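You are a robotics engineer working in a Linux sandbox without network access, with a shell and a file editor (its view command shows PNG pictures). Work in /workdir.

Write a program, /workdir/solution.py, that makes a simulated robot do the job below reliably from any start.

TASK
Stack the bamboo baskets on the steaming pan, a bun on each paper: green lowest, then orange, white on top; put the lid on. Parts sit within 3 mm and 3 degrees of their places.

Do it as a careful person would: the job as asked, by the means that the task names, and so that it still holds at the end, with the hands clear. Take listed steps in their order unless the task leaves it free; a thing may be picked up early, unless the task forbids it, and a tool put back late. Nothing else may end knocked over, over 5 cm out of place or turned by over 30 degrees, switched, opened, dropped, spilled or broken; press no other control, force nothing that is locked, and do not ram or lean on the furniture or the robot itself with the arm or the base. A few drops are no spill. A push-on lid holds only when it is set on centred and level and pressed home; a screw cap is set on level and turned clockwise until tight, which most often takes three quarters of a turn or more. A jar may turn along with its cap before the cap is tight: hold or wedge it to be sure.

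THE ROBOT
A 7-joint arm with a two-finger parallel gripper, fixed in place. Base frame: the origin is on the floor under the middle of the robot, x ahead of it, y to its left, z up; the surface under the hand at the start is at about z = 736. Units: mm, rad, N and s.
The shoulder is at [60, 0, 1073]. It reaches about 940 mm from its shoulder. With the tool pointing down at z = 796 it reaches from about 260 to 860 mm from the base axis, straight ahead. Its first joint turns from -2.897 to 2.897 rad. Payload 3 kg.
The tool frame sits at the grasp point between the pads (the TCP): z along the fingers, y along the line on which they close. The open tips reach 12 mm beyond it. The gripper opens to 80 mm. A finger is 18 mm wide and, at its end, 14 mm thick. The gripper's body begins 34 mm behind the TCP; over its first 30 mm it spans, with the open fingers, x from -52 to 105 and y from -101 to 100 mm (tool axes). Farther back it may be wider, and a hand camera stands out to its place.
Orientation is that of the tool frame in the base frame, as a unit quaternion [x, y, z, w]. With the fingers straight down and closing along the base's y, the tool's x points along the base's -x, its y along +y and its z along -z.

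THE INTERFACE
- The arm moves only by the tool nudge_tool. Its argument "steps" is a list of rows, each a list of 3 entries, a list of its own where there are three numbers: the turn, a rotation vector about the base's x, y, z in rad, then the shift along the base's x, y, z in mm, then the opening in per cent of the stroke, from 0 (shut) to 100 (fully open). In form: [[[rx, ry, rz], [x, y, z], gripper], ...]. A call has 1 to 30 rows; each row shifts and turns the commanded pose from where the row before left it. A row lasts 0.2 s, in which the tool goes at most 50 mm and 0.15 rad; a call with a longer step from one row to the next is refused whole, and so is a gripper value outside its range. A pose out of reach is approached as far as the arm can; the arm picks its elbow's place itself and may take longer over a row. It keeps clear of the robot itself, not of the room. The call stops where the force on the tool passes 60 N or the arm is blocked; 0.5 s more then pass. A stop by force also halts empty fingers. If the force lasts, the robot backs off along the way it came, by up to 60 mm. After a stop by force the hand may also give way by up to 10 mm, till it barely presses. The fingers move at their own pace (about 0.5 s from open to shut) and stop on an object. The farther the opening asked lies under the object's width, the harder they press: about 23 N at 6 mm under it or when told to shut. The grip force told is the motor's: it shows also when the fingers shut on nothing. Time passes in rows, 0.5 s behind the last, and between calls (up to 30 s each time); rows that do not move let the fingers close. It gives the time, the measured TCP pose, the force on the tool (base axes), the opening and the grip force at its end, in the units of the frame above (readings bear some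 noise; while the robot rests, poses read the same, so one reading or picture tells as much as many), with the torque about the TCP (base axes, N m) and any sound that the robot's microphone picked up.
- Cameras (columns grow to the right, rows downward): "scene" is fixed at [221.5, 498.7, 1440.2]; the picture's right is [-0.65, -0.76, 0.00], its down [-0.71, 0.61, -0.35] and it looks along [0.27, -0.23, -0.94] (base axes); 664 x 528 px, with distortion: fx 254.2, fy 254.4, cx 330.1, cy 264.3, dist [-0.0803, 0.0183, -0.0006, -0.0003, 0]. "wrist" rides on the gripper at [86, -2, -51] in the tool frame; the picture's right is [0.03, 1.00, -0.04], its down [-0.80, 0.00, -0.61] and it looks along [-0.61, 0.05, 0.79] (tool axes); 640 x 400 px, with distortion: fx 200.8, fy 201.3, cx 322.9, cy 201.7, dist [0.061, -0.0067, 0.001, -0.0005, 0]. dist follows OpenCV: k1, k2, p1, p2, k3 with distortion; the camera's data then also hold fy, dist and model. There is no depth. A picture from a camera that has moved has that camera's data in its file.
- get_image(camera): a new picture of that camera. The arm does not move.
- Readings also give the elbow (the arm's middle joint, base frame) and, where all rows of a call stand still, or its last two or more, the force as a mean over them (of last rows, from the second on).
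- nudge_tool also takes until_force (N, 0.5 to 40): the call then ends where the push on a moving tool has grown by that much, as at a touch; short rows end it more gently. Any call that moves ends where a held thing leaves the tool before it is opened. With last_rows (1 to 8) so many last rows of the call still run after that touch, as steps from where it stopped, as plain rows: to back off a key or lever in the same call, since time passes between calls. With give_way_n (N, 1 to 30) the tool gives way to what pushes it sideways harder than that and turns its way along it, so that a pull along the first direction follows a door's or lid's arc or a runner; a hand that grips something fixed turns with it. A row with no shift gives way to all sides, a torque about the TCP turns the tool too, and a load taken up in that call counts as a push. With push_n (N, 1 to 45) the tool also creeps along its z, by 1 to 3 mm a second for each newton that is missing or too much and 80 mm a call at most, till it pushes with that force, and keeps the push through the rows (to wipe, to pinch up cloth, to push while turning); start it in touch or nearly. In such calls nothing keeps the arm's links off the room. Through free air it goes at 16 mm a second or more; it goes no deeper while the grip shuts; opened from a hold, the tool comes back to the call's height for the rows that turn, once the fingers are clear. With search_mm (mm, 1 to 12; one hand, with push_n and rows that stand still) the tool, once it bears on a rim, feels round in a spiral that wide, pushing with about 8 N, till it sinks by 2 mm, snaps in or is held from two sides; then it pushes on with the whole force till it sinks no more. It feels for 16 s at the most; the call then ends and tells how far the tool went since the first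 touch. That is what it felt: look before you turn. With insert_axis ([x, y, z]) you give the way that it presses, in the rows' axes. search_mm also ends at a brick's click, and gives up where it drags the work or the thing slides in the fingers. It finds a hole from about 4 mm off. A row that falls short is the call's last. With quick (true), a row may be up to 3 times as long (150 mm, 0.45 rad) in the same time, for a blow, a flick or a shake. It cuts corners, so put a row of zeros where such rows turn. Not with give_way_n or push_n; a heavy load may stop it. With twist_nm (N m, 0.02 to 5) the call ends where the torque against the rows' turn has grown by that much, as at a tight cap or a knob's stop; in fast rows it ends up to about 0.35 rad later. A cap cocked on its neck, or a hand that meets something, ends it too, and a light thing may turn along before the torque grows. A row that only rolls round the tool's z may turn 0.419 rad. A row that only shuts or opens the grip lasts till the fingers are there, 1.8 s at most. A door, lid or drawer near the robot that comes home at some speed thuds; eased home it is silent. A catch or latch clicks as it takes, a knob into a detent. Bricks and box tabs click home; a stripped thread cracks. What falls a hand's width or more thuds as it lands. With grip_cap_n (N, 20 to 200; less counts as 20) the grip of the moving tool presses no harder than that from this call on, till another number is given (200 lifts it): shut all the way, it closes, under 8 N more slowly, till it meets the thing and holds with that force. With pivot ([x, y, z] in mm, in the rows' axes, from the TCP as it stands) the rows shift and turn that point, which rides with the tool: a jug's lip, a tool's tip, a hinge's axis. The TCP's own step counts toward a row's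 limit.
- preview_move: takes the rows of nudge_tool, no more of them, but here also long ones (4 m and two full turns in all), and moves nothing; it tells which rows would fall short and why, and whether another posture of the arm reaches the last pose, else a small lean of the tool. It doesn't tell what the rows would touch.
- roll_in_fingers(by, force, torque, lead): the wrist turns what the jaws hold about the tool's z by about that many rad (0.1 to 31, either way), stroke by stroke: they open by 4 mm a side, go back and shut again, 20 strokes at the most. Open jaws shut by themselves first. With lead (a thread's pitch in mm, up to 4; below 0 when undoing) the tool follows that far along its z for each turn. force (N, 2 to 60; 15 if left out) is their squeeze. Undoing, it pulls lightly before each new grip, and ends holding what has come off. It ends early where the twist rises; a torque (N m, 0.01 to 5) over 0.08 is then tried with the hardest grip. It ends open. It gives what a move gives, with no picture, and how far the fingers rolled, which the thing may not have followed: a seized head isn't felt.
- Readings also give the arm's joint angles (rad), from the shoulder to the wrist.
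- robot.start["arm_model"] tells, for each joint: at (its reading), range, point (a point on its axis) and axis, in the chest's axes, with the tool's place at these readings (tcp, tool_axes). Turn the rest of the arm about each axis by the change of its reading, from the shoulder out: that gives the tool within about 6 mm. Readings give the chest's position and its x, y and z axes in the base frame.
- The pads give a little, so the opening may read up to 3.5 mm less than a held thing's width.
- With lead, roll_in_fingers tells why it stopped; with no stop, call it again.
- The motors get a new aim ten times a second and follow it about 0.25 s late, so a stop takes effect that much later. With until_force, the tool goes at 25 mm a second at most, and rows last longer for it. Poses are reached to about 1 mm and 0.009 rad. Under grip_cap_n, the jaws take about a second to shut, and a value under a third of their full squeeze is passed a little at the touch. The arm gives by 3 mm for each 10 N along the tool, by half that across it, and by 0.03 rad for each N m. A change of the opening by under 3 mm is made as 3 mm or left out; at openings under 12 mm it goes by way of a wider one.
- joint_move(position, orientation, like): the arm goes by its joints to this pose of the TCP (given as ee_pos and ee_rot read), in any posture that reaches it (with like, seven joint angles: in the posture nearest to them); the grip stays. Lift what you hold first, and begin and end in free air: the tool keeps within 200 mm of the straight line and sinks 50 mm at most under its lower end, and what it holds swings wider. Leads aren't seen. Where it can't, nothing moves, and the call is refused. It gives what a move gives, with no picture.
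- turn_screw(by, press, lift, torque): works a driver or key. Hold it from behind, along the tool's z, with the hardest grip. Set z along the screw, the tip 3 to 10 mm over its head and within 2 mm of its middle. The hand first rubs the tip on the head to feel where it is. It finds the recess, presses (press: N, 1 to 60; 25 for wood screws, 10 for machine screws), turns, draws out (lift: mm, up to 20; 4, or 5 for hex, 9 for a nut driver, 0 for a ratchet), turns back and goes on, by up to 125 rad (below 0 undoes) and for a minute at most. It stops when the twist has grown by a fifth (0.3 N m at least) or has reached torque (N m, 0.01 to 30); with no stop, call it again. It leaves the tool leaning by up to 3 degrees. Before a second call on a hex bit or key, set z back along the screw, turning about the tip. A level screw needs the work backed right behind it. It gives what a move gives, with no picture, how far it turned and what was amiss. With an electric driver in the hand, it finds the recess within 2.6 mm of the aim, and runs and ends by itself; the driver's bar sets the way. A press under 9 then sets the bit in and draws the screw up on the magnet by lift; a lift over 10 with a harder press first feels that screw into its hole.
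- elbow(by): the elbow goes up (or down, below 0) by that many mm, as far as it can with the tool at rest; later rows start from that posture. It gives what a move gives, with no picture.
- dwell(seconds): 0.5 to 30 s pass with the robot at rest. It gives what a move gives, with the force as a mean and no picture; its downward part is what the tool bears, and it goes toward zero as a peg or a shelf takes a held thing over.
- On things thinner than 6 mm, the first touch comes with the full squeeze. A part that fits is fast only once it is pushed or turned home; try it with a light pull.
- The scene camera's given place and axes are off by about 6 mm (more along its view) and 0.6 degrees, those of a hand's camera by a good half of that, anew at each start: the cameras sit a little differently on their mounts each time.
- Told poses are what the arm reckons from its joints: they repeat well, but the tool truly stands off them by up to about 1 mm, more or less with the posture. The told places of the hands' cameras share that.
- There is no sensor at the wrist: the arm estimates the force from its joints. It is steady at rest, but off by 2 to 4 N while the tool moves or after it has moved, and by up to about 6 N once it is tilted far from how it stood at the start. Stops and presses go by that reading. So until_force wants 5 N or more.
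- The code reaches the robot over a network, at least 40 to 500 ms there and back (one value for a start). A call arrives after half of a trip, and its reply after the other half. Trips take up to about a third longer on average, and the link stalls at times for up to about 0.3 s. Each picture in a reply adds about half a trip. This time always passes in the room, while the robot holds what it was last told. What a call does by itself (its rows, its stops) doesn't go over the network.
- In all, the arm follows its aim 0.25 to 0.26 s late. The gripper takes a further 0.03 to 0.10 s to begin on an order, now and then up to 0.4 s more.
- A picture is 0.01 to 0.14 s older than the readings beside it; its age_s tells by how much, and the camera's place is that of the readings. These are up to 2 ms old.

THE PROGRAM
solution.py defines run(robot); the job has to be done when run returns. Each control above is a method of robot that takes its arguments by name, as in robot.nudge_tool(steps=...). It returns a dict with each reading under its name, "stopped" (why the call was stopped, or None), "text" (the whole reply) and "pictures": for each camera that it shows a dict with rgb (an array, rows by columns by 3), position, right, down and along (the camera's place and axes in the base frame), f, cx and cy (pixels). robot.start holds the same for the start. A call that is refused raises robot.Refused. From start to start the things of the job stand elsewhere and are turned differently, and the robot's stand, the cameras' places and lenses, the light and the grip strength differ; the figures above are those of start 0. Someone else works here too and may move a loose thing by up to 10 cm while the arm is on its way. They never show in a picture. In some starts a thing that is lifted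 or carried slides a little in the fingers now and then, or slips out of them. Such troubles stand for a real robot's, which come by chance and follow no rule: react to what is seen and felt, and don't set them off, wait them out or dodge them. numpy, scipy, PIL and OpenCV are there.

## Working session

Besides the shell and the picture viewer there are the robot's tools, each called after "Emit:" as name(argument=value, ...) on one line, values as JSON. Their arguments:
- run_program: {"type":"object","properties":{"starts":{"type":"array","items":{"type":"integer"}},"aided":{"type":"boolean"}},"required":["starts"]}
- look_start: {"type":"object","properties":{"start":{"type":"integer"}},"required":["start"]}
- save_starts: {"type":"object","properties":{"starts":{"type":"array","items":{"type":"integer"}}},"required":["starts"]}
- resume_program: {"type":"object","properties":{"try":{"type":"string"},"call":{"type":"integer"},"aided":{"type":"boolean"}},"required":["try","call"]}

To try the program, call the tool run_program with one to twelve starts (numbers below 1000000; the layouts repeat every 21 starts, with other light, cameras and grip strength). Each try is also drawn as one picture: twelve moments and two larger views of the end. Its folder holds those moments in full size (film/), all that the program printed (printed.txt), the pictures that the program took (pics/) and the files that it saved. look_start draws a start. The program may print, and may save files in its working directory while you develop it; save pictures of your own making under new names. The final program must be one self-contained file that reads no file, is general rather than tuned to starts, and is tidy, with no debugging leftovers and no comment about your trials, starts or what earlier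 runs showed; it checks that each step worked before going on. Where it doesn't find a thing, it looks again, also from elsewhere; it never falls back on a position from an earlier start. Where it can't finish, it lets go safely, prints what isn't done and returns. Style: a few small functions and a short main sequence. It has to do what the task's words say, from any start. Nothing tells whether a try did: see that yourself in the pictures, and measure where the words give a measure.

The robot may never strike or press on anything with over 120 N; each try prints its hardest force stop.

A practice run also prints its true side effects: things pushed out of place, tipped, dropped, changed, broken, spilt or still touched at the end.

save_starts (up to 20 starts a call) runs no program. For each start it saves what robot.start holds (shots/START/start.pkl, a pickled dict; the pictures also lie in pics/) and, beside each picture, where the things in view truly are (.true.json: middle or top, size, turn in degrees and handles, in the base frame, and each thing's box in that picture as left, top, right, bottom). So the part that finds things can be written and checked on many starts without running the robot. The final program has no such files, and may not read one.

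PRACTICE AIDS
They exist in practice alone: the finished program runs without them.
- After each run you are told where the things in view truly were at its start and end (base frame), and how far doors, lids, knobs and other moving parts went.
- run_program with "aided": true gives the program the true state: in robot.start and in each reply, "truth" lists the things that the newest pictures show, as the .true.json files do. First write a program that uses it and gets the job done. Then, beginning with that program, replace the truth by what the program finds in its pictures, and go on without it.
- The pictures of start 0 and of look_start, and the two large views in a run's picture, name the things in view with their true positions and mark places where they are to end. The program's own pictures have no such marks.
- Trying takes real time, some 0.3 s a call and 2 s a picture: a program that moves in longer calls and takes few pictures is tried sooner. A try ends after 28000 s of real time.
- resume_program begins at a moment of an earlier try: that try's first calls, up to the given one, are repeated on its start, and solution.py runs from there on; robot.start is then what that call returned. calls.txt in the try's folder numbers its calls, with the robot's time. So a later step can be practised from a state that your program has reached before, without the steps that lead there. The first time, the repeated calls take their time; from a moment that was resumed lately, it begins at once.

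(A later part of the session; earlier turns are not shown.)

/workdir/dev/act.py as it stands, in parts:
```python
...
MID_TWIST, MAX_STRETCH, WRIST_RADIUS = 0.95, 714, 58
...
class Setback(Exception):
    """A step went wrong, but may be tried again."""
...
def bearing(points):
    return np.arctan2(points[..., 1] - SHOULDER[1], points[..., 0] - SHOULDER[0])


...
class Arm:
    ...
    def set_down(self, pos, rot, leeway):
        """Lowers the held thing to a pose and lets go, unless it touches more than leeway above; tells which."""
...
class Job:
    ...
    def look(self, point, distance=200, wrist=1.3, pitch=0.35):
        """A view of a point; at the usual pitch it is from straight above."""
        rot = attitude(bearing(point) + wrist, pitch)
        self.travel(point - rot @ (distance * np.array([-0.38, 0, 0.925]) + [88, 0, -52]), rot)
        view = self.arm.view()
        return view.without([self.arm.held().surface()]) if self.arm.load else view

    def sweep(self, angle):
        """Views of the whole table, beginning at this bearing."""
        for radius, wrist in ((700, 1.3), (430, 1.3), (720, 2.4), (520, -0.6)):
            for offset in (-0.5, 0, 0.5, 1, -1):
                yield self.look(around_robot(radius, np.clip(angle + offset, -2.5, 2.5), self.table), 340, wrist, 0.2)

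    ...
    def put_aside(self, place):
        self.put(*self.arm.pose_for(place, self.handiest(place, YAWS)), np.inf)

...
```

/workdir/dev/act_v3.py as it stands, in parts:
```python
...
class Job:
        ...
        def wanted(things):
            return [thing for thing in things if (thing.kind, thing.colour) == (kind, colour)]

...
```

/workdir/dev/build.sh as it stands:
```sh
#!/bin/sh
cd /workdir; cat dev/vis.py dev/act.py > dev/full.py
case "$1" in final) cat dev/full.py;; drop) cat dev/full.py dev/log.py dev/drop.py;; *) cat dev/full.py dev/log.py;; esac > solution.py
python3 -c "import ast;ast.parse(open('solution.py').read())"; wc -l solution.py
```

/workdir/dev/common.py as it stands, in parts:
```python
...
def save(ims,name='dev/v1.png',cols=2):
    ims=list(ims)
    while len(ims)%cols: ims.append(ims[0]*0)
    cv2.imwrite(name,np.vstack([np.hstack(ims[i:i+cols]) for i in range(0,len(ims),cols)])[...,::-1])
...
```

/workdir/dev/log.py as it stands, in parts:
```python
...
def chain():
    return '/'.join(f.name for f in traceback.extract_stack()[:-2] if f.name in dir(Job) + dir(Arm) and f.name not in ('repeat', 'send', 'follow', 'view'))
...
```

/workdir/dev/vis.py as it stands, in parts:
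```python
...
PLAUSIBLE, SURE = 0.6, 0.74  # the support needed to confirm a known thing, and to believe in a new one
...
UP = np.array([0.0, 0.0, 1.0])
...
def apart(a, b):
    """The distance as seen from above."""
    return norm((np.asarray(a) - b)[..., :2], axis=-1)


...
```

```bash
cd /workdir && sed -n 331,760p dev/act.py
```

```text
                    return thing
            elif view := next(search, None):
                self.note(view)
        return None

    def examine(self, thing):
        """A thing that may lie at any slant, as close views from all round show it."""
        distance, fit_slanted = (150, fit_tipped) if thing.kind == "bun" else (250, fit_propped)
        poses = (1.3, 0.35), (2.9, -0.3), (0.95, -0.3), (-1, -0.3)
        return fit_slanted([self.look(thing.middle(), distance, *pose) for pose in poses], thing)

    def find_fallen(self, wanted):
        """A thing like the wanted one that has come to lie somewhere new, at whatever slant; else None."""
        known = [thing.pos for thing in self.stack + self.loose if thing.kind != "bun" or thing.support > PLEATED]
        for view in itertools.islice(itertools.chain([self.look(wanted.pos, 340)], self.sweep(bearing(wanted.pos))), 11):
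            area = np.r_[view.pos[:2], self.table], 300, self.scale
            if wanted.kind == "bun":
                guesses = filter(wanted.is_like, see_buns(view.without([t.surface() for t in self.stack]), *area))
            else:
                guesses = [fit_propped([view], replace(wanted, pos=foot)) for foot in bamboo_spots(view, *area)]
            for guess in sorted(guesses, key=lambda guess: apart(guess.pos, wanted.pos)):
                if guess.support > 0.5 and apart(known, guess.pos).min() > 10:
                    thing = guess.kind == "bun" and self.look_closely(guess) or self.examine(guess)
                    if thing.support > SURE and (thing.kind == "bun" or apart(known, thing.pos).min() > 10):
                        return thing
        return None

    def find(self, kind, colour=""):
        """The next thing of this kind to take: first one that has slipped out, last one that lies askew."""
        lost_at, self.arm.lost_at = self.arm.lost_at, None
        near = self.stack[0].pos if lost_at is None else lost_at
        wanted = Thing(kind, np.r_[near[:2], self.table], self.scale, colour=colour)
        for search in [self.find_fallen] * (lost_at is not None) + [self.find_standing, self.find_fallen]:
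            if thing := search(wanted):
                return thing
        raise Stuck(f"no {(colour + ' ' + kind).strip()} was found")

    def see_top(self, view):
        """The top of the stack as a view shows it, or None. Takes note if the whole stack has been moved."""
        top = self.stack[-1]
        if top.kind == "pan":
            found = see_pan(view, top.at(PLATE_HEIGHT * UP), 190, 0.5)
            new = found and replace(top, pos=np.r_[found[0].pos[:2], self.table], rot=found[0].rot)
        else:
            new = fit([view.without([bun.surface() for bun in self.buns])], top, 5)
            if new.support < PLAUSIBLE:
                new = next((t for t in see_bamboo(view, top.pos, 40, self.scale) if t.kind == top.kind), None)
        if new and apart(new.pos, top.pos) > 5:
            spin = new.rot @ top.rot.T
            for things in (self.stack, self.buns):
                things[:] = [thing.carried(new.pos - spin @ top.pos, spin) for thing in things]
        return new

    def off_axis(self, thing):
        return (thing.pos - self.stack[0].pos) * [1, 1, 0]

    def seat(self, kind):
        """Where the next basket or the lid belongs; baskets are turned so that the wrist reaches all papers."""
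        top = self.stack[-1]
        if top.kind == "basket":
            return Thing(kind, top.at(BASKET_PITCH * UP) - 0.6 * self.off_axis(top), self.scale, top.rot)
        handy = heading(bearing(top.pos) + MID_TWIST + np.pi / 2)
        rot = max((top.rot @ turn(a * UP) for a in YAWS[::6]), key=lambda rot: rot[:, 0] @ handy)
        return Thing(kind, top.at(PLATE_HEIGHT * UP), self.scale, rot)

    def plan_grip(self, thing, place):
        """The merit, the offset from the thing and the tool's axes of the best grip for standing it in a place."""
        grip, slant, floor = GRIPS[thing.kind], turn(thing.slant()), thing.surface()[:, 2].min() - thing.pos[2]
        wide, narrow = (hand_boxes(grip.width * self.scale + share * grip.spare) for share in (1, 0.5))
        here, there = (self.obstacles(t.pos, 420, thing) for t in (thing, place))
        best = (-np.inf, None, None)
        corners = np.concatenate([box_points(box) for box in wide])
        for pitch, roll, middle, standoff in itertools.product(PITCHES, grip.rolls, grip.points, grip.standoffs):
            lean = attitude(0, pitch, roll)
            point = self.scale * (middle - standoff * lean[:, 2])
            cost = 2 * abs(pitch) + 4 * abs(roll) + 0.15 * (standoff - grip.standoffs[0])
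            if (corners @ lean[2]).min() + point[2] < 2 or 12 - cost < best[0]:
                continue
            poses = [(turn(yaw * UP) @ point, rot) for yaw, rot in zip(YAWS, attitude(YAWS, pitch, roll))]
            at_place = max(merit(place.pos + offset, rot, narrow, there) for offset, rot in poses)
            for offset, rot in ((slant @ offset, slant @ rot) for offset, rot in poses):
                failures = sum(norm(thing.pos + offset - p) < 15 and norm(rot - r) < 0.5 for p, r in self.bad_grips)
                value = merit(thing.pos + offset, rot, wide, here) + at_place - cost - 2 * failures
                if value > best[0] and (corners @ rot[2]).min() + offset[2] > floor + 0.9:
                    best = (value, offset, rot)
        return best

    def confirm(self, thing):
        """The thing as it stands just before the fingers go down to it."""
        seen = fit_bun(self.arm.view(), thing) if thing.kind == "bun" else fit([self.arm.view()], thing, 4)
        if seen.support < PLAUSIBLE or apart(seen.pos, thing.pos) > 5:
            raise Setback(f"the {thing.kind} is not where it was")
        return seen if thing.kind == "bun" else thing

    def pick(self, thing, place):
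        value, offset, rot = self.plan_grip(thing, place)
        if value < -10:
            raise Stuck(f"the hand can't get at the {thing.kind}")
        grip, upright = GRIPS[thing.kind], thing.is_upright()
        above = thing.pos + offset + 40 * (UP if upright else -rot[:, 2])
        self.arm.opening = grip.width * self.scale + grip.spare
        self.travel(above, rot)
        self.bad_grips.append((thing.pos + offset, rot))
        if self.arm.pos[2] > above[2] + 40 and self.arm.lower(above + 10 * UP, rot) > 3:
            raise Setback(f"the hand met something above the {thing.kind}")
        seen = self.confirm(thing) if upright else thing
        if self.arm.lower(seen.pos + offset, rot, via=[] if upright else [above]) > 2.5:
            raise Setback(f"the hand met something beside the {thing.kind}")
        if abs(self.arm.grip(0, grip_cap_n=grip.force) - grip.width * self.scale) > 4:
            self.arm.grip(grip.width * self.scale + grip.spare)
            raise Setback(f"the fingers missed the {thing.kind}")
        self.bad_grips.pop()
        self.arm.hold(replace(seen, pos=seen.pos + rot[:, 1] * (rot[:, 1] @ (self.arm.pos - offset - seen.pos))))
        self.loose = [other for other in self.loose if other is not thing]
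        if upright and seen.pos[2] < self.table + 10:
            self.taken.append(seen)
        self.lift()

    def lift(self):
        """Lifts the held thing a little; first draws it out from under the pan's flange, if it lies there."""
        thing, pan = self.arm.held(), self.stack[0]
        overlap = (FLANGE_RADIUS + 3) * self.scale - apart(thing.surface(), pan.pos).min()
        if overlap > 0 and thing.surface()[:, 2].max() < pan.at(PLATE_HEIGHT * UP)[2]:
            away = self.off_axis(thing) / norm(self.off_axis(thing))
            self.arm.follow([(self.arm.pos + overlap * away + 3 * UP, self.arm.rot)], 5)
        self.arm.rise(12)

    def put(self, pos, rot, leeway):
        self.travel(pos, rot)
        return self.arm.set_down(pos, rot, leeway)

    def handiest(self, place, turns):
        """The turn about its axis at which the held thing is best put in a place."""
        grip = GRIPS[place.kind]
        boxes, obstacles = hand_boxes(grip.width * self.scale + grip.spare / 2), self.obstacles(place.pos, 420)
        return max(turns, key=lambda spin: merit(*self.arm.pose_for(place, spin), boxes, obstacles))

    def put_aside(self, place):
        self.put(*self.arm.pose_for(place, self.handiest(place, YAWS)), np.inf)

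    def aim_at_seat(self, kind):
        """The tool's pose that seats the held basket or lid, after a look at it and the stack from beside."""
        spin = self.handiest(self.seat(kind), YAWS[::12] if kind == "basket" else YAWS)
        for far in (0, 1, 2):
            pos, rot = self.arm.pose_for(self.seat(kind), spin)
            side = np.sign(self.arm.load.pos[1] if kind == "basket" else rot[:, 1] @ (self.arm.pos - pos))
            self.travel(pos + side * (165 + 50 * far) * rot[:, 1] + (35 + 70 * far) * UP, rot)
            view = self.arm.view()
            held = fit([view], self.arm.held(), 10, free=True)
            if held.support > PLAUSIBLE:
                self.arm.hold(held)
            if self.see_top(view.without([self.arm.held().surface()])):
                return self.arm.pose_for(self.seat(kind), spin)
        raise Setback("the stack is not where it was")

    def on_top(self, kind):
        """The basket or lid that lies on the stack and is not yet part of it, or None."""
        seat = self.seat(kind)
        view = self.look(seat.at(30 * UP))
        guesses = [seat] + [t for t in see_bamboo(view, seat.pos, 40, self.scale) if t.kind == kind]
        for thing in distinct([fit([view], guess, 10, free=True) for guess in guesses]):
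            if thing.pos[2] > seat.pos[2] - 20 and (kind != "lid" or is_woven(view, thing)):
                return self.check_from_sides(view, thing)
        top = self.see_top(view)
        if top and top.kind == "pan":
            self.stack = [top]
        return None

    def check_from_sides(self, view, thing):
        """Places the thing on top anew with two slanting views, and with them the pan, which may have shifted."""
        sides = [self.look(thing.pos - 25 * UP, 270, wrist, -0.3) for wrist in (2.2, -0.6)]
        baskets = np.concatenate([basket.surface() for basket in self.stack[1:] + [thing]])
        pan = fit([side.without([baskets]) for side in sides], self.stack[0], 5)
        if pan.support > SURE:
            self.stack[0] = pan
        return fit([view, *sides], thing, 5, free=True)

    def is_seated(self, thing):
        gap = thing.at(circle(70, 0, 24))[:, 2].max() - self.seat(thing.kind).pos[2]
        return thing.support > SURE and gap < 3 and norm(self.off_axis(thing)) < TOLERANCE

    def try_stacking(self, kind):
        """One round of putting a basket or the lid on the stack; tells whether it was found seated there."""
        if not self.arm.load:
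            thing = self.on_top(kind)
            if thing and self.is_seated(thing):
                self.stack, self.buns = self.stack + [thing.levelled(self.seat(kind).pos[2])], []
                return True
            self.pick(thing or self.find(kind), self.seat(kind))
        if not any(self.put(*self.aim_at_seat(kind), leeway) for leeway in (4, 15)):
            raise Setback(f"the {kind} met something above its seat")
        return False

    def inspect_basket(self):
        """Places the top basket and its buns anew; looks from another side if one of them doesn't show."""
        expected = len(self.buns)
        for wrist, distance in ((1.3, 170), (0.3, 170), (1.3, 300), (2.3, 170)):
            middle = self.stack[-1].at(FLOOR_HEIGHT * UP)
            view = self.look(middle, distance, wrist)
            buns = see_buns(view, middle, 70, self.scale)
            self.buns = [bun for bun in buns if apart(bun.pos, middle) < 60 and bun.support > SURE]
            top = self.see_top(view)
            if top and apart(top.pos, middle) < 5:
                self.stack[-1] = top
                if len(self.buns) >= expected:
                    return
        if not top:
            raise Stuck("the stack was not found again")

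    def set_bun(self, place):
        """Puts the held bun down in the top basket."""
        top = self.stack[-1]
        pos, rot = self.arm.pose_for(place, self.handiest(place, YAWS))
        self.travel(pos, rot)
        seen = self.see_top(self.arm.view().without([self.arm.held().surface()]))
        if not seen or apart(seen.pos, top.pos) > 4:
            raise Setback("the stack is not where it was")
        if not self.arm.set_down(pos, rot, 15):
            raise Setback("the bun met something above its paper")
        self.buns.append(place)

    def roll_up(self, bun):
        """Turns a tipped bun upright, or as far that way as the hand can, and sets it where a basket stood."""
        spot = max((thing.pos for thing in self.taken if thing.kind == "basket"),
                   key=lambda pos: apart(self.obstacles(pos, np.inf), pos).min() - abs(apart(pos, SHOULDER) - 500) / 3)
        place = Thing("bun", spot + 5 * UP, self.scale)
        for most in (1.3, 1.15, 0.9, 0.3):
            stand_in = bun.slanted(bun.slant() * min(most / norm(bun.slant()), 1))
            if self.plan_grip(stand_in, place)[0] > 5:
                break
        self.pick(stand_in, place)
        self.put_aside(place)
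        self.arm.lost_at = spot

    def try_filling(self, colour):
        """One round of filling the top basket; tells whether a bun was found on each paper."""
        self.inspect_basket()
        if any(bun.colour != colour for bun in self.buns):
            raise Setback(f"a bun in the basket doesn't look {colour}")
        papers = self.stack[-1].at(PAPERS) - self.off_axis(self.stack[-1]) / 3
        strays = [bun for bun in self.buns if apart(papers, bun.pos).min() > TOLERANCE or bun.support < PLEATED]
        if len(self.buns) == len(papers) and not strays:
            return True
        stray = strays[0] if strays and not self.arm.load else None
        self.buns = [bun for bun in self.buns if bun is not stray]
        free = [paper for paper in papers if all(apart(paper, bun.pos) > 25 for bun in self.buns)]
        if not free:
            raise Setback("no paper is free")
        place = Thing("bun", min(free, key=lambda paper: apart(paper, stray.pos)) if stray else free[0], self.scale)
        if not self.arm.load:
            bun = self.examine(stray) if stray and stray.support < PLEATED else stray or self.find("bun", colour)
            if not bun.is_upright():
                return self.roll_up(bun)
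            self.pick(bun, place)
        self.set_bun(place)
        return False

    def repeat(self, step, argument, rounds):
        for _ in range(rounds):
            try:
                if step(argument):
                    return
            except Setback as setback:
                print(f"Trying again: {setback}.")
        raise Stuck("too many tries failed")

    def withdraw(self):
        """Puts back whatever is still held and takes the hand clear."""
        for _ in range(3):
            with suppress(Setback):
                if self.arm.load:
                    self.put_aside(self.taken[-1])
                return self.arm.rise(80)


def run(robot):
    job = Job(robot)
    to_do = []
    for colour in LAYERS:
        to_do.append((f"the basket for the {colour} buns", job.try_stacking, "basket", 8))
        to_do.append((f"the {colour} buns", job.try_filling, colour, 16))
    to_do.append(("the lid", job.try_stacking, "lid", 8))
    try:
        job.survey()
        while to_do:
            job.repeat(*to_do[0][1:])
            to_do.pop(0)
        print("The steamer is stacked, filled and covered.")
    except (Stuck, Setback, robot.Refused) as trouble:
        print(f"Stopped, as {trouble}. Not done: {', '.join(step[0] for step in to_do)}.")
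    job.withdraw()
```

```bash
cd /workdir && ls runs | tail -12 && cat dev/log.py | head -80 && cat dev/drop.py && grep -n "blocked" runs/020_start35/printed.txt | head
```

```text
019_start21
019_start25
019_start26
019_start32
019_start33
019_start34
020_start26
020_start32
020_start35
020_start36
020_start37
020_start38


# ---- development logging
import pickle, traceback, sys, time
np.set_printoptions(precision=1, suppress=True, linewidth=200)
_run = run
Thing.tilt = property(lambda s: np.arccos(min(s.rot[2, 2], 1.0)))
LOG = []; TRUTH = []; OUT = open("trace.txt", "w"); CALLS = [0]
def say(*a): print(*a, file=OUT, flush=True)
def _kind(t):
    n = t['name']; return 'bun' if 'frozen' in n else 'basket' if 'bamboo' in n else 'lid' if 'basket lid' in n else 'pan' if 'steaming' in n else 'other'
def desc(t):
    if not isinstance(t, Thing): return str(t)
    s = '%s%s %s sup %.2f tilt %.1f' % (t.colour, t.kind, t.pos, t.support, np.degrees(t.tilt))
    T = [x for x in TRUTH if _kind(x) == t.kind]
    if T:
        c = t.at([0, 0, {'bun': 15.2, 'basket': 25, 'lid': 27.5, 'pan': 32}[t.kind]]); x = min(T, key=lambda x: norm(c - x['centre']))
        s += ' err %s ttilt %s' % (c - x['centre'], x['tilt'])
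    return s
def chain():
    return '/'.join(f.name for f in traceback.extract_stack()[:-2] if f.name in dir(Job) + dir(Arm) and f.name not in ('repeat', 'send', 'follow', 'view'))
class Proxy:
    def __init__(s, r): s.r = r; s.start = r.start; s.Refused = r.Refused; s.last = r.start
    def __getattr__(s, n): CALLS[0] += 1; return getattr(s.r, n)
    def nudge_tool(s, steps, **k):
        aim = np.array(s.last['ee_pos']) + np.sum([x[1] for x in steps], 0); R = Rotation.from_quat(s.last['ee_rot'])
        for x in steps: R = Rotation.from_rotvec(x[0]) * R
        l = s.last = s.r.nudge_tool(steps=steps, **k); CALLS[0] += 1
        say('   #%d t%.0f %s n%d' % (CALLS[0], l['t'], chain(), len(steps)), np.array(l['ee_pos']), 'miss', l['ee_pos'] - aim, '%.3f' % (R.inv() * Rotation.from_quat(l['ee_rot'])).magnitude(), 'F', np.array(l['wrist_force']), 'w', l['width'], l['gripper_force'], l['stopped'] or '', l.get('sound') or '')
        return l
    def joint_move(s, **k):
        CALLS[0] += 1; q = s.last['joint angles']
        try: s.last = s.r.joint_move(**k)
        except s.Refused as e: say('UNWIND refused', e); raise
        say('UNWIND', np.array(q), np.array(s.last['joint angles']), np.array(s.last['ee_pos']) - k['position'], 't', s.last['t']); return s.last
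    def get_image(s, camera):
        r = s.r.get_image(camera=camera); CALLS[0] += 1; TRUTH[:] = r.get('truth', []); j = JOB[0]
        LOG.append((chain(), r, {k: v for k, v in s.last.items() if k != 'pictures'}, dict(call=CALLS[0], mount=j.arm.mount, gains=j.arm.gains, tray_rim=j.tray_rim, table=j.table, scale=j.scale, leaflet=j.leaflet, opening=j.arm.opening, load=j.arm.load and dict(vars(j.arm.load)), **{k: [dict(vars(t)) for t in getattr(j, k)] for k in ('stack', 'buns', 'loose')})))
        say('   #%d PIC %d %s' % (CALLS[0], len(LOG) - 1, chain()))
        return r
JOB = [None]
def wrap(cls, name, after):
    f = getattr(cls, name)
    def g(self, *a, **k):
        t = time.process_time(); r = f(self, *a, **k); m = after(self, r, *a)
        if m: say(name, '(%.1fs)' % (time.process_time() - t), m)
        return r
    setattr(cls, name, g)
wrap(Job, '__init__', lambda s, r, *a: JOB.__setitem__(0, s))
wrap(Job, 'calibrate', lambda s, r: 'scale %.3f table %.1f %s %s' % (s.scale, s.table, s.arm.mount[:3], desc(s.stack[0])))
wrap(Job, 'find_leaflet', lambda s, r: '%d %s' % (len(s.leaflet), s.leaflet[[0, -1]].ravel() if len(s.leaflet) else ''))
wrap(Job, 'note', lambda s, r, v: 'seen %s known %s' % tuple(''.join(sorted((t.colour or t.kind.upper())[0] for t in x)) for x in (r, s.loose)))
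wrap(Job, 'plan_grip', lambda s, r, t, p: '%s value %.1f %s' % (desc(t), r[0], '' if r[2] is None else 'twist %.2f pitch/roll %s stretch %.0f' % (twist(t.pos + r[1], r[2]), np.round(Rotation.from_matrix(r[2] @ DOWN).as_euler('ZYX')[1:], 2).tolist(), stretch(t.pos + r[1], r[2]))))
wrap(Job, 'see_top', lambda s, r, v: desc(r) + (' diff %s' % (r.pos - s.stack[-1].pos)[:2] if r else ''))
wrap(Job, 'on_top', lambda s, r, k: desc(r) + (' off %s axis %s %s proud %.1f PAN %s' % (r.pos - s.seat(k).pos, s.off_axis(r)[:2], s.is_seated(r), r.at(circle(70, 0, 24))[:, 2].max() - s.seat(k).pos[2], desc(s.stack[0])) if r else ''))
wrap(Job, 'inspect_basket', lambda s, r, *a: ''.join('\n      %s off %.1f' % (desc(b), apart(s.stack[-1].at(PAPERS), b.pos).min()) for b in s.buns) or 'none')
wrap(Job, 'examine', lambda s, r, t: '%s FROM %s' % (desc(r), desc(t)))
wrap(Job, 'find_fallen', lambda s, r, *a: desc(r))
wrap(Arm, 'hold', lambda s, r, t: '%s local %s' % (desc(t), s.load.pos))
_si = Setback.__init__
Setback.__init__ = lambda s, m: (say('SETBACK', m), _si(s, m))[1]
Stuck.__init__ = lambda s, m: (say('STUCK', m), _si(s, m))[1]
def run(robot):
    try: _run(Proxy(robot))
    except Exception: say(traceback.format_exc()); print('CRASH', traceback.format_exc()[-300:])
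    pickle.dump(LOG, open('log.pkl', 'wb'))

# ---- development: lets things fall, to practise the recovery
DROPS = {'basket': 0.3, 'lid': 0.75, 'bun': 0.2}
_nudge = Proxy.nudge_tool; RNG = [None]; PLAN = [None, False]
def _dropping(s, steps, **k):
    j = JOB[0]; c = chain()
    RNG[0] = RNG[0] or np.random.default_rng(int(abs(np.sum(s.start['pictures']['scene']['position'])) * 100))
    if c.endswith('lift/rise'): PLAN[1] = 'roll_up' not in c and RNG[0].random() < DROPS[j.arm.load.kind]
    if PLAN[1] and j.arm.load and c.endswith('swing') and len(steps) > 6:
        PLAN[1] = False; n = int(RNG[0].integers(2, len(steps) - 3)); kind = j.arm.load.kind
        steps = [[a, b, (60 if kind == 'bun' else 100) if i >= n else g] for i, (a, b, g) in enumerate(steps[:n + 4])]
        say('DROP', kind, n); _nudge(s, steps, **k)
        r = _nudge(s, [[[0, 0, 0], [0, 0, 0], 100]] * 3 + [[[0, 0, 0], [0, 0, 0], 0]] * 3); r['stopped'] = 'the held thing left the tool'
        return r
    return _nudge(s, steps, **k)
Proxy.nudge_tool = _dropping
3:Trying again: the arm was stopped: stopped in row 19: the arm was blocked (forearm on something outside); the commanded pose is now the measured one.
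```

```bash
cd /workdir && n=$(grep -n "blocked" runs/020_start35/trace.txt | head -1 | cut -d: -f1); sed -n "$((n-28)),$((n+22))p" runs/020_start35/trace.txt | cut -c1-260
```

```text
   #237 t522 try_filling/find/find_fallen/look/travel/swing n6 [487.  440.1 997.7] miss [-0.2 -0.  -0.3] 0.004 F [-2.1  1.1 -0.6] w 40.1 0.0  
   #238 PIC 77 try_filling/find/find_fallen/look
   #239 t526 try_filling/find/find_fallen/look_closely/look/travel/swing n7 [519.8 389.3 958.1] miss [ 0.4 -0.1  0.6] 0.006 F [-2.3  0.6  0.3] w 40.1 0.0  
   #240 PIC 78 try_filling/find/find_fallen/look_closely/look
note (2.5s) seen ww known Lwww
   #241 t530 try_filling/find/find_fallen/examine/look/travel/swing n7 [519.  390.4 957.2] miss [ 0.1 -0.5 -0.3] 0.004 F [-0.9 -0.8  1.5] w 40.1 0.1  
   #242 PIC 79 try_filling/find/find_fallen/examine/look
   #243 t535 try_filling/find/find_fallen/examine/look/travel/swing n19 [534.8 335.2 957.1] miss [-0.   1.2 -0.2] 0.007 F [0.6 2.6 1. ] w 40.1 0.0  
   #244 PIC 80 try_filling/find/find_fallen/examine/look
   #245 t539 try_filling/find/find_fallen/examine/look/travel/swing n20 [538.  338.1 952.5] miss [-0.6 -1.3  0.6] 0.009 F [-1.8  0.8 -0.4] w 40.1 0.0  
   #246 PIC 81 try_filling/find/find_fallen/examine/look
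   #247 t544 try_filling/find/find_fallen/examine/look/travel/swing n20 [541.7 335.6 957.1] miss [-0.5  1.7 -0.2] 0.007 F [-2.   0.4  2.7] w 40.1 0.1  
   #248 PIC 82 try_filling/find/find_fallen/examine/look
examine (1.8s) whitebun [533.2 330.8 759.5] sup 0.96 tilt 130.6 err [-0.6  0.2 -2. ] ttilt 126 FROM whitebun [538.5 335.4 737.3] sup 0.69 tilt 0.0 err [-2.5 -3.6 -0.2] ttilt 126
find_fallen (5.7s) whitebun [533.2 330.8 759.5] sup 0.96 tilt 130.6 err [-0.6  0.2 -2. ] ttilt 126
plan_grip (0.1s) whitebun [531.9 329.1 749.8] sup 0.96 tilt 74.5 err [-0.1  0.8  1.7] ttilt 126 value -56.4 twist 3.63 pitch/roll [-0.36, -0.36] stretch 614
plan_grip (0.3s) whitebun [532.2 329.5 748.4] sup 0.96 tilt 65.9 err [-0.2  0.7  2.3] ttilt 126 value -48.6 twist 3.62 pitch/roll [-0.21, -0.33] stretch 582
plan_grip (0.8s) whitebun [533.1 330.6 746.1] sup 0.96 tilt 51.6 err [-0.6  0.3  3.2] ttilt 126 value 0.2 twist 3.72 pitch/roll [0.07, -0.41] stretch 549
plan_grip (1.3s) whitebun [536.4 334.5 742.6] sup 0.96 tilt 17.2 err [-1.8 -1.2  4.5] ttilt 126 value 6.7 twist 3.54 pitch/roll [0.6, -0.06] stretch 439
plan_grip (1.4s) whitebun [536.4 334.5 742.6] sup 0.96 tilt 17.2 err [-1.8 -1.2  4.5] ttilt 126 value 6.7 twist 3.54 pitch/roll [0.6, -0.06] stretch 439
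   #249 t556 try_filling/roll_up/pick/travel/swing n30 [530.2 317.1 955.1] miss [ 0.5  0.2 -0.8] 0.004 F [-1.8 -0.7 -1.5] w 42.9 0.1  
   #250 t559 try_filling/roll_up/pick/travel/swing n12 [525.5 311.3 944.3] miss [-0.5  0.6  0.1] 0.007 F [-3.5 -0.4 -1.4] w 42.9 0.1  
   #251 t566 try_filling/roll_up/pick/lower n30 [526.1 310.5 805. ] miss [ 0.6 -0.   0. ] 0.007 F [-2.9 -1.7 -2.4] w 42.9 0.1  
   #252 t566 try_filling/roll_up/pick/lower n1 [526.  310.5 805.1] miss [-0.1  0.   0.1] 0.003 F [-2.8 -1.9 -2.3] w 42.9 0.1  
   #253 t570 try_filling/roll_up/pick/lower n14 [535.5 331.3 761.8] miss [-0.   0.3 -0.3] 0.008 F [-5.   0.3  1.3] w 42.9 0.1  
   #254 t571 try_filling/roll_up/pick/grip n1 [535.8 331.  763.4] miss [ 0.3 -0.3  1.6] 0.005 F [-4.8 -1.   4.6] w 35.0 17.4  
hold (0.0s) whitebun [536.5 334.4 742.6] sup 0.96 tilt 17.2 err [-1.7 -1.3  4.5] ttilt 126 local [-9.1  0.  19. ]
   #255 t573 try_filling/roll_up/pick/lift/rise n6 [536.2 330.8 773.3] miss [ 0.4 -0.2 -2.1] 0.002 F [-3.  -0.4 -2.1] w 35.0 17.2  
   #256 t578 try_filling/roll_up/put_aside/put/travel/swing n24 [455.1 719.3 897.7] miss [ 73.  -97.2  70.8] 0.085 F [-4.8  0.1 -0.7] w 35.0 16.5 stopped in row 19: the arm was blocked (forearm on something outside); the commanded pose is now the measured one 
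SETBACK the arm was stopped: stopped in row 19: the arm was blocked (forearm on something outside); the commanded pose is now the measured one
   #257 t583 try_filling/inspect_basket/look/travel/swing n23 [461.9 504.  978.5] miss [-0.2 -0.4 -0.9] 0.005 F [-1.8 -0.8  1.7] w 35.0 17.7  
   #258 PIC 83 try_filling/inspect_basket/look
see_top (0.0s) basket [495.2 455.4 877.1] sup 0.87 tilt 0.0 err [ 0.2 -0.6  0. ] ttilt 0 diff [3.3 0.8]
inspect_basket (1.1s) none
   #259 t589 try_filling/set_bun/travel/swing n21 [491.7 413.8 961.8] miss [-0.2  0.3 -0.1] 0.005 F [-3.8 -1.1  0.4] w 35.0 17.7  
   #260 PIC 84 try_filling/set_bun
see_top (0.0s) basket [494.8 454.8 877.1] sup 0.91 tilt 0.0 err [-0.2 -1.2  0. ] ttilt 0 diff [-0.4 -0.6]
   #261 t591 try_filling/set_bun/set_down/lower n13 [492.2 413.4 937.5] miss [ 0.3 -0.1 21. ] 0.007 F [-2.7 -0.4 -1.5] w 35.0 17.1 stopped in row 9: the force on the tool changed by as much as was asked; the commanded pose now lies on the row's line, as far al
SETBACK the bun met something above its paper
   #262 t596 try_filling/inspect_basket/look/travel/swing n21 [464.7 505.5 979.2] miss [-0.8  0.2 -0.2] 0.005 F [-0.7  0.9  1.8] w 35.0 16.7  
   #263 PIC 85 try_filling/inspect_basket/look
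see_top (0.0s) basket [494.9 452.2 877.1] sup 0.77 tilt 0.0 err [-0.1 -0.8  0. ] ttilt 0 diff [-0.3 -3.2]
inspect_basket (1.1s) none
   #264 t602 try_filling/set_bun/travel/swing n21 [492.4 411.9 961.9] miss [ 0.2  0.5 -0. ] 0.003 F [-4.1 -0.7 -0.5] w 35.0 17.3  
   #265 PIC 86 try_filling/set_bun
see_top (0.0s) basket [494.5 451.5 877.1] sup 0.88 tilt 0.0 err [-0.5 -1.5  0. ] ttilt 0 diff [-0.4 -0.7]
   #266 t604 try_filling/set_bun/set_down/lower n13 [492.2 411.2 935.6] miss [ 0.  -0.2 19.1] 0.004 F [-3.8 -0.5 -0.9] w 35.0 17.2 stopped in row 9: the force on the tool changed by as much as was asked; the commanded pose now lies on the row's line, as far al
SETBACK the bun met something above its paper
   #267 t609 try_filling/inspect_basket/look/travel/swing n21 [465.9 503.  979.7] miss [0.6 0.8 0.3] 0.007 F [-0.7  0.6  0.7] w 35.0 17.7  
   #268 PIC 87 try_filling/inspect_basket/look
see_top (0.0s) basket [494.9 449.7 877.1] sup 0.82 tilt 0.0 err [-0.1 -0.3  0. ] ttilt 0 diff [-0.  -2.5]
```

```bash
cd /workdir && ls runs/020_start35 runs/020_start35/film; grep -n "^find_leaflet\|^calibrate" runs/020_start35/trace.txt
```

```text
runs/020_start35:
calls.txt
film
film.png
log.pkl
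pics
printed.txt
solution.py
trace.txt

runs/020_start35/film:
00_0s.png
01_27s.png
02_69s.png
03_94s.png
04_129s.png
05_191s.png
06_244s.png
07_346s.png
08_430s.png
09_539s.png
10_746s.png
11_790s.png
19:calibrate (2.4s) scale 0.957 table 737.3 [-0.1  0.8  7.6] pan [492.1 453.7 737.3] sup 0.00 tilt 0.0 err [ 0.1 -0.3 -0.1] ttilt 0
28:find_leaflet (0.2s) 1457 [ 615.1  554.8  737.3 1077.9  388.  1037.3]
```

```bash
cd /workdir && cp dev/act.py dev/act_v4.py && cp dev/vis.py dev/vis_v4.py && python3 - <<'E'
import sys
sys.path.insert(0,'dev'); from ed import F
a=F('act')
a.r('''        hand = np.concatenate([hand, balls - WRIST_RADIUS * UP], axis=1)
''','''        sag = WRIST_RADIUS + 150 * np.maximum(0.85 + rots[:, 2:, 2:], 0)  # a leaning tool brings the forearm down
        hand = np.concatenate([hand, balls - sag * UP], axis=1)
''')
a.r('''        for view in itertools.islice(itertools.chain([self.look(wanted.pos, 340)], self.sweep(bearing(wanted.pos))), 11):
''','''        views = itertools.chain([self.look(wanted.pos, 340)], self.sweep(bearing(wanted.pos)))
        for view in itertools.islice(views, 11):
''')
a.r('''        expected = len(self.buns)
        for wrist''','''        fallen_in = self.arm.lost_at is not None and apart(self.arm.lost_at, self.stack[-1].pos) < 100
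        expected, least = (len(self.buns) + 1, PLAUSIBLE) if fallen_in else (len(self.buns), SURE)
        for wrist''')
a.r('''< 60 and bun.support > SURE]''','''< 60 and bun.support > least]''')
a.r('''stray = strays[0] if strays''','''stray = strays[-1] if strays''')
a.r('''        if not self.arm.set_down(pos, rot, 15):
            raise Setback("the bun met''','''        if not self.arm.set_down(pos, rot, 15):
            self.put_aside(self.taken[-1])
            raise Setback("the bun met''')
a.save()
E
awk 'length>120{print FILENAME": "FNR}' dev/act.py dev/vis.py; dev/build.sh; cat dev/sum.py
```

```text
1190 solution.py
from common import *
import re,os
for d in sorted(sum((glob.glob(f'runs/{a}*') for a in sys.argv[1:]),[])):
    t=open(d+'/trace.txt').read()
    ax=re.findall(r'^on_top \S+ (basket|lid) .*? sup (\S+) tilt (\S+) .*?off \[(.*?)\] axis \[(.*?)\] (\w+) proud (\S+)',t,re.M)
    print(d[5:],''.join(x[0] for x in re.findall(r'^plan_grip \S+ (\w+)',t,re.M)),'|',' '.join('%s%.1f%s'%(k[0],norm(np.array(a.split(),float)),('' if ok=='True' else '!')+('(g%s s%s)'%(g,su) if float(g)>1.8 or float(su)<.85 else '')) for k,su,ti,o,a,ok,g in ax))
    L=pickle.load(open(d+'/log.pkl','rb')); o=[]
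    for e,n in zip(L,L[1:]):
        if 'inspect' in e[0] and 'on_top' in n[0] and 'truth' in e[1]:
            T=e[1]['truth']; b=max([x for x in T if kind(x)=='basket'],key=lambda x:x['centre'][2]); s=e[3]['scale']
            P=Thing('basket',np.array(b['centre']),s,turn(np.radians(b['yaw'])*UP)).at(PAPERS); R=n[3]['stack'][-1]['rot']
            o.append(' '.join('%s%.1f%s'%(x['name'][7],apart(P,x['centre']).min(),'/t%d'%x['tilt'] if x['tilt'] else '') for x in T if kind(x)=='bun' and apart(x['centre'],np.array(b['centre']))<70 and x['centre'][2]>b['foot_top_z'][0])+' dyaw%.0f'%((np.degrees(np.arctan2(R[1,0],R[0,0]))-b['yaw']+60)%120-60))
    if o: print('     ',' | '.join(o))
```

```bash
cd /workdir && grep -c "met something above its paper" runs/*/printed.txt | grep -v ":0"
```

```text
runs/008_start17/printed.txt:14
runs/019_start34/printed.txt:11
runs/020_start35/printed.txt:14
```

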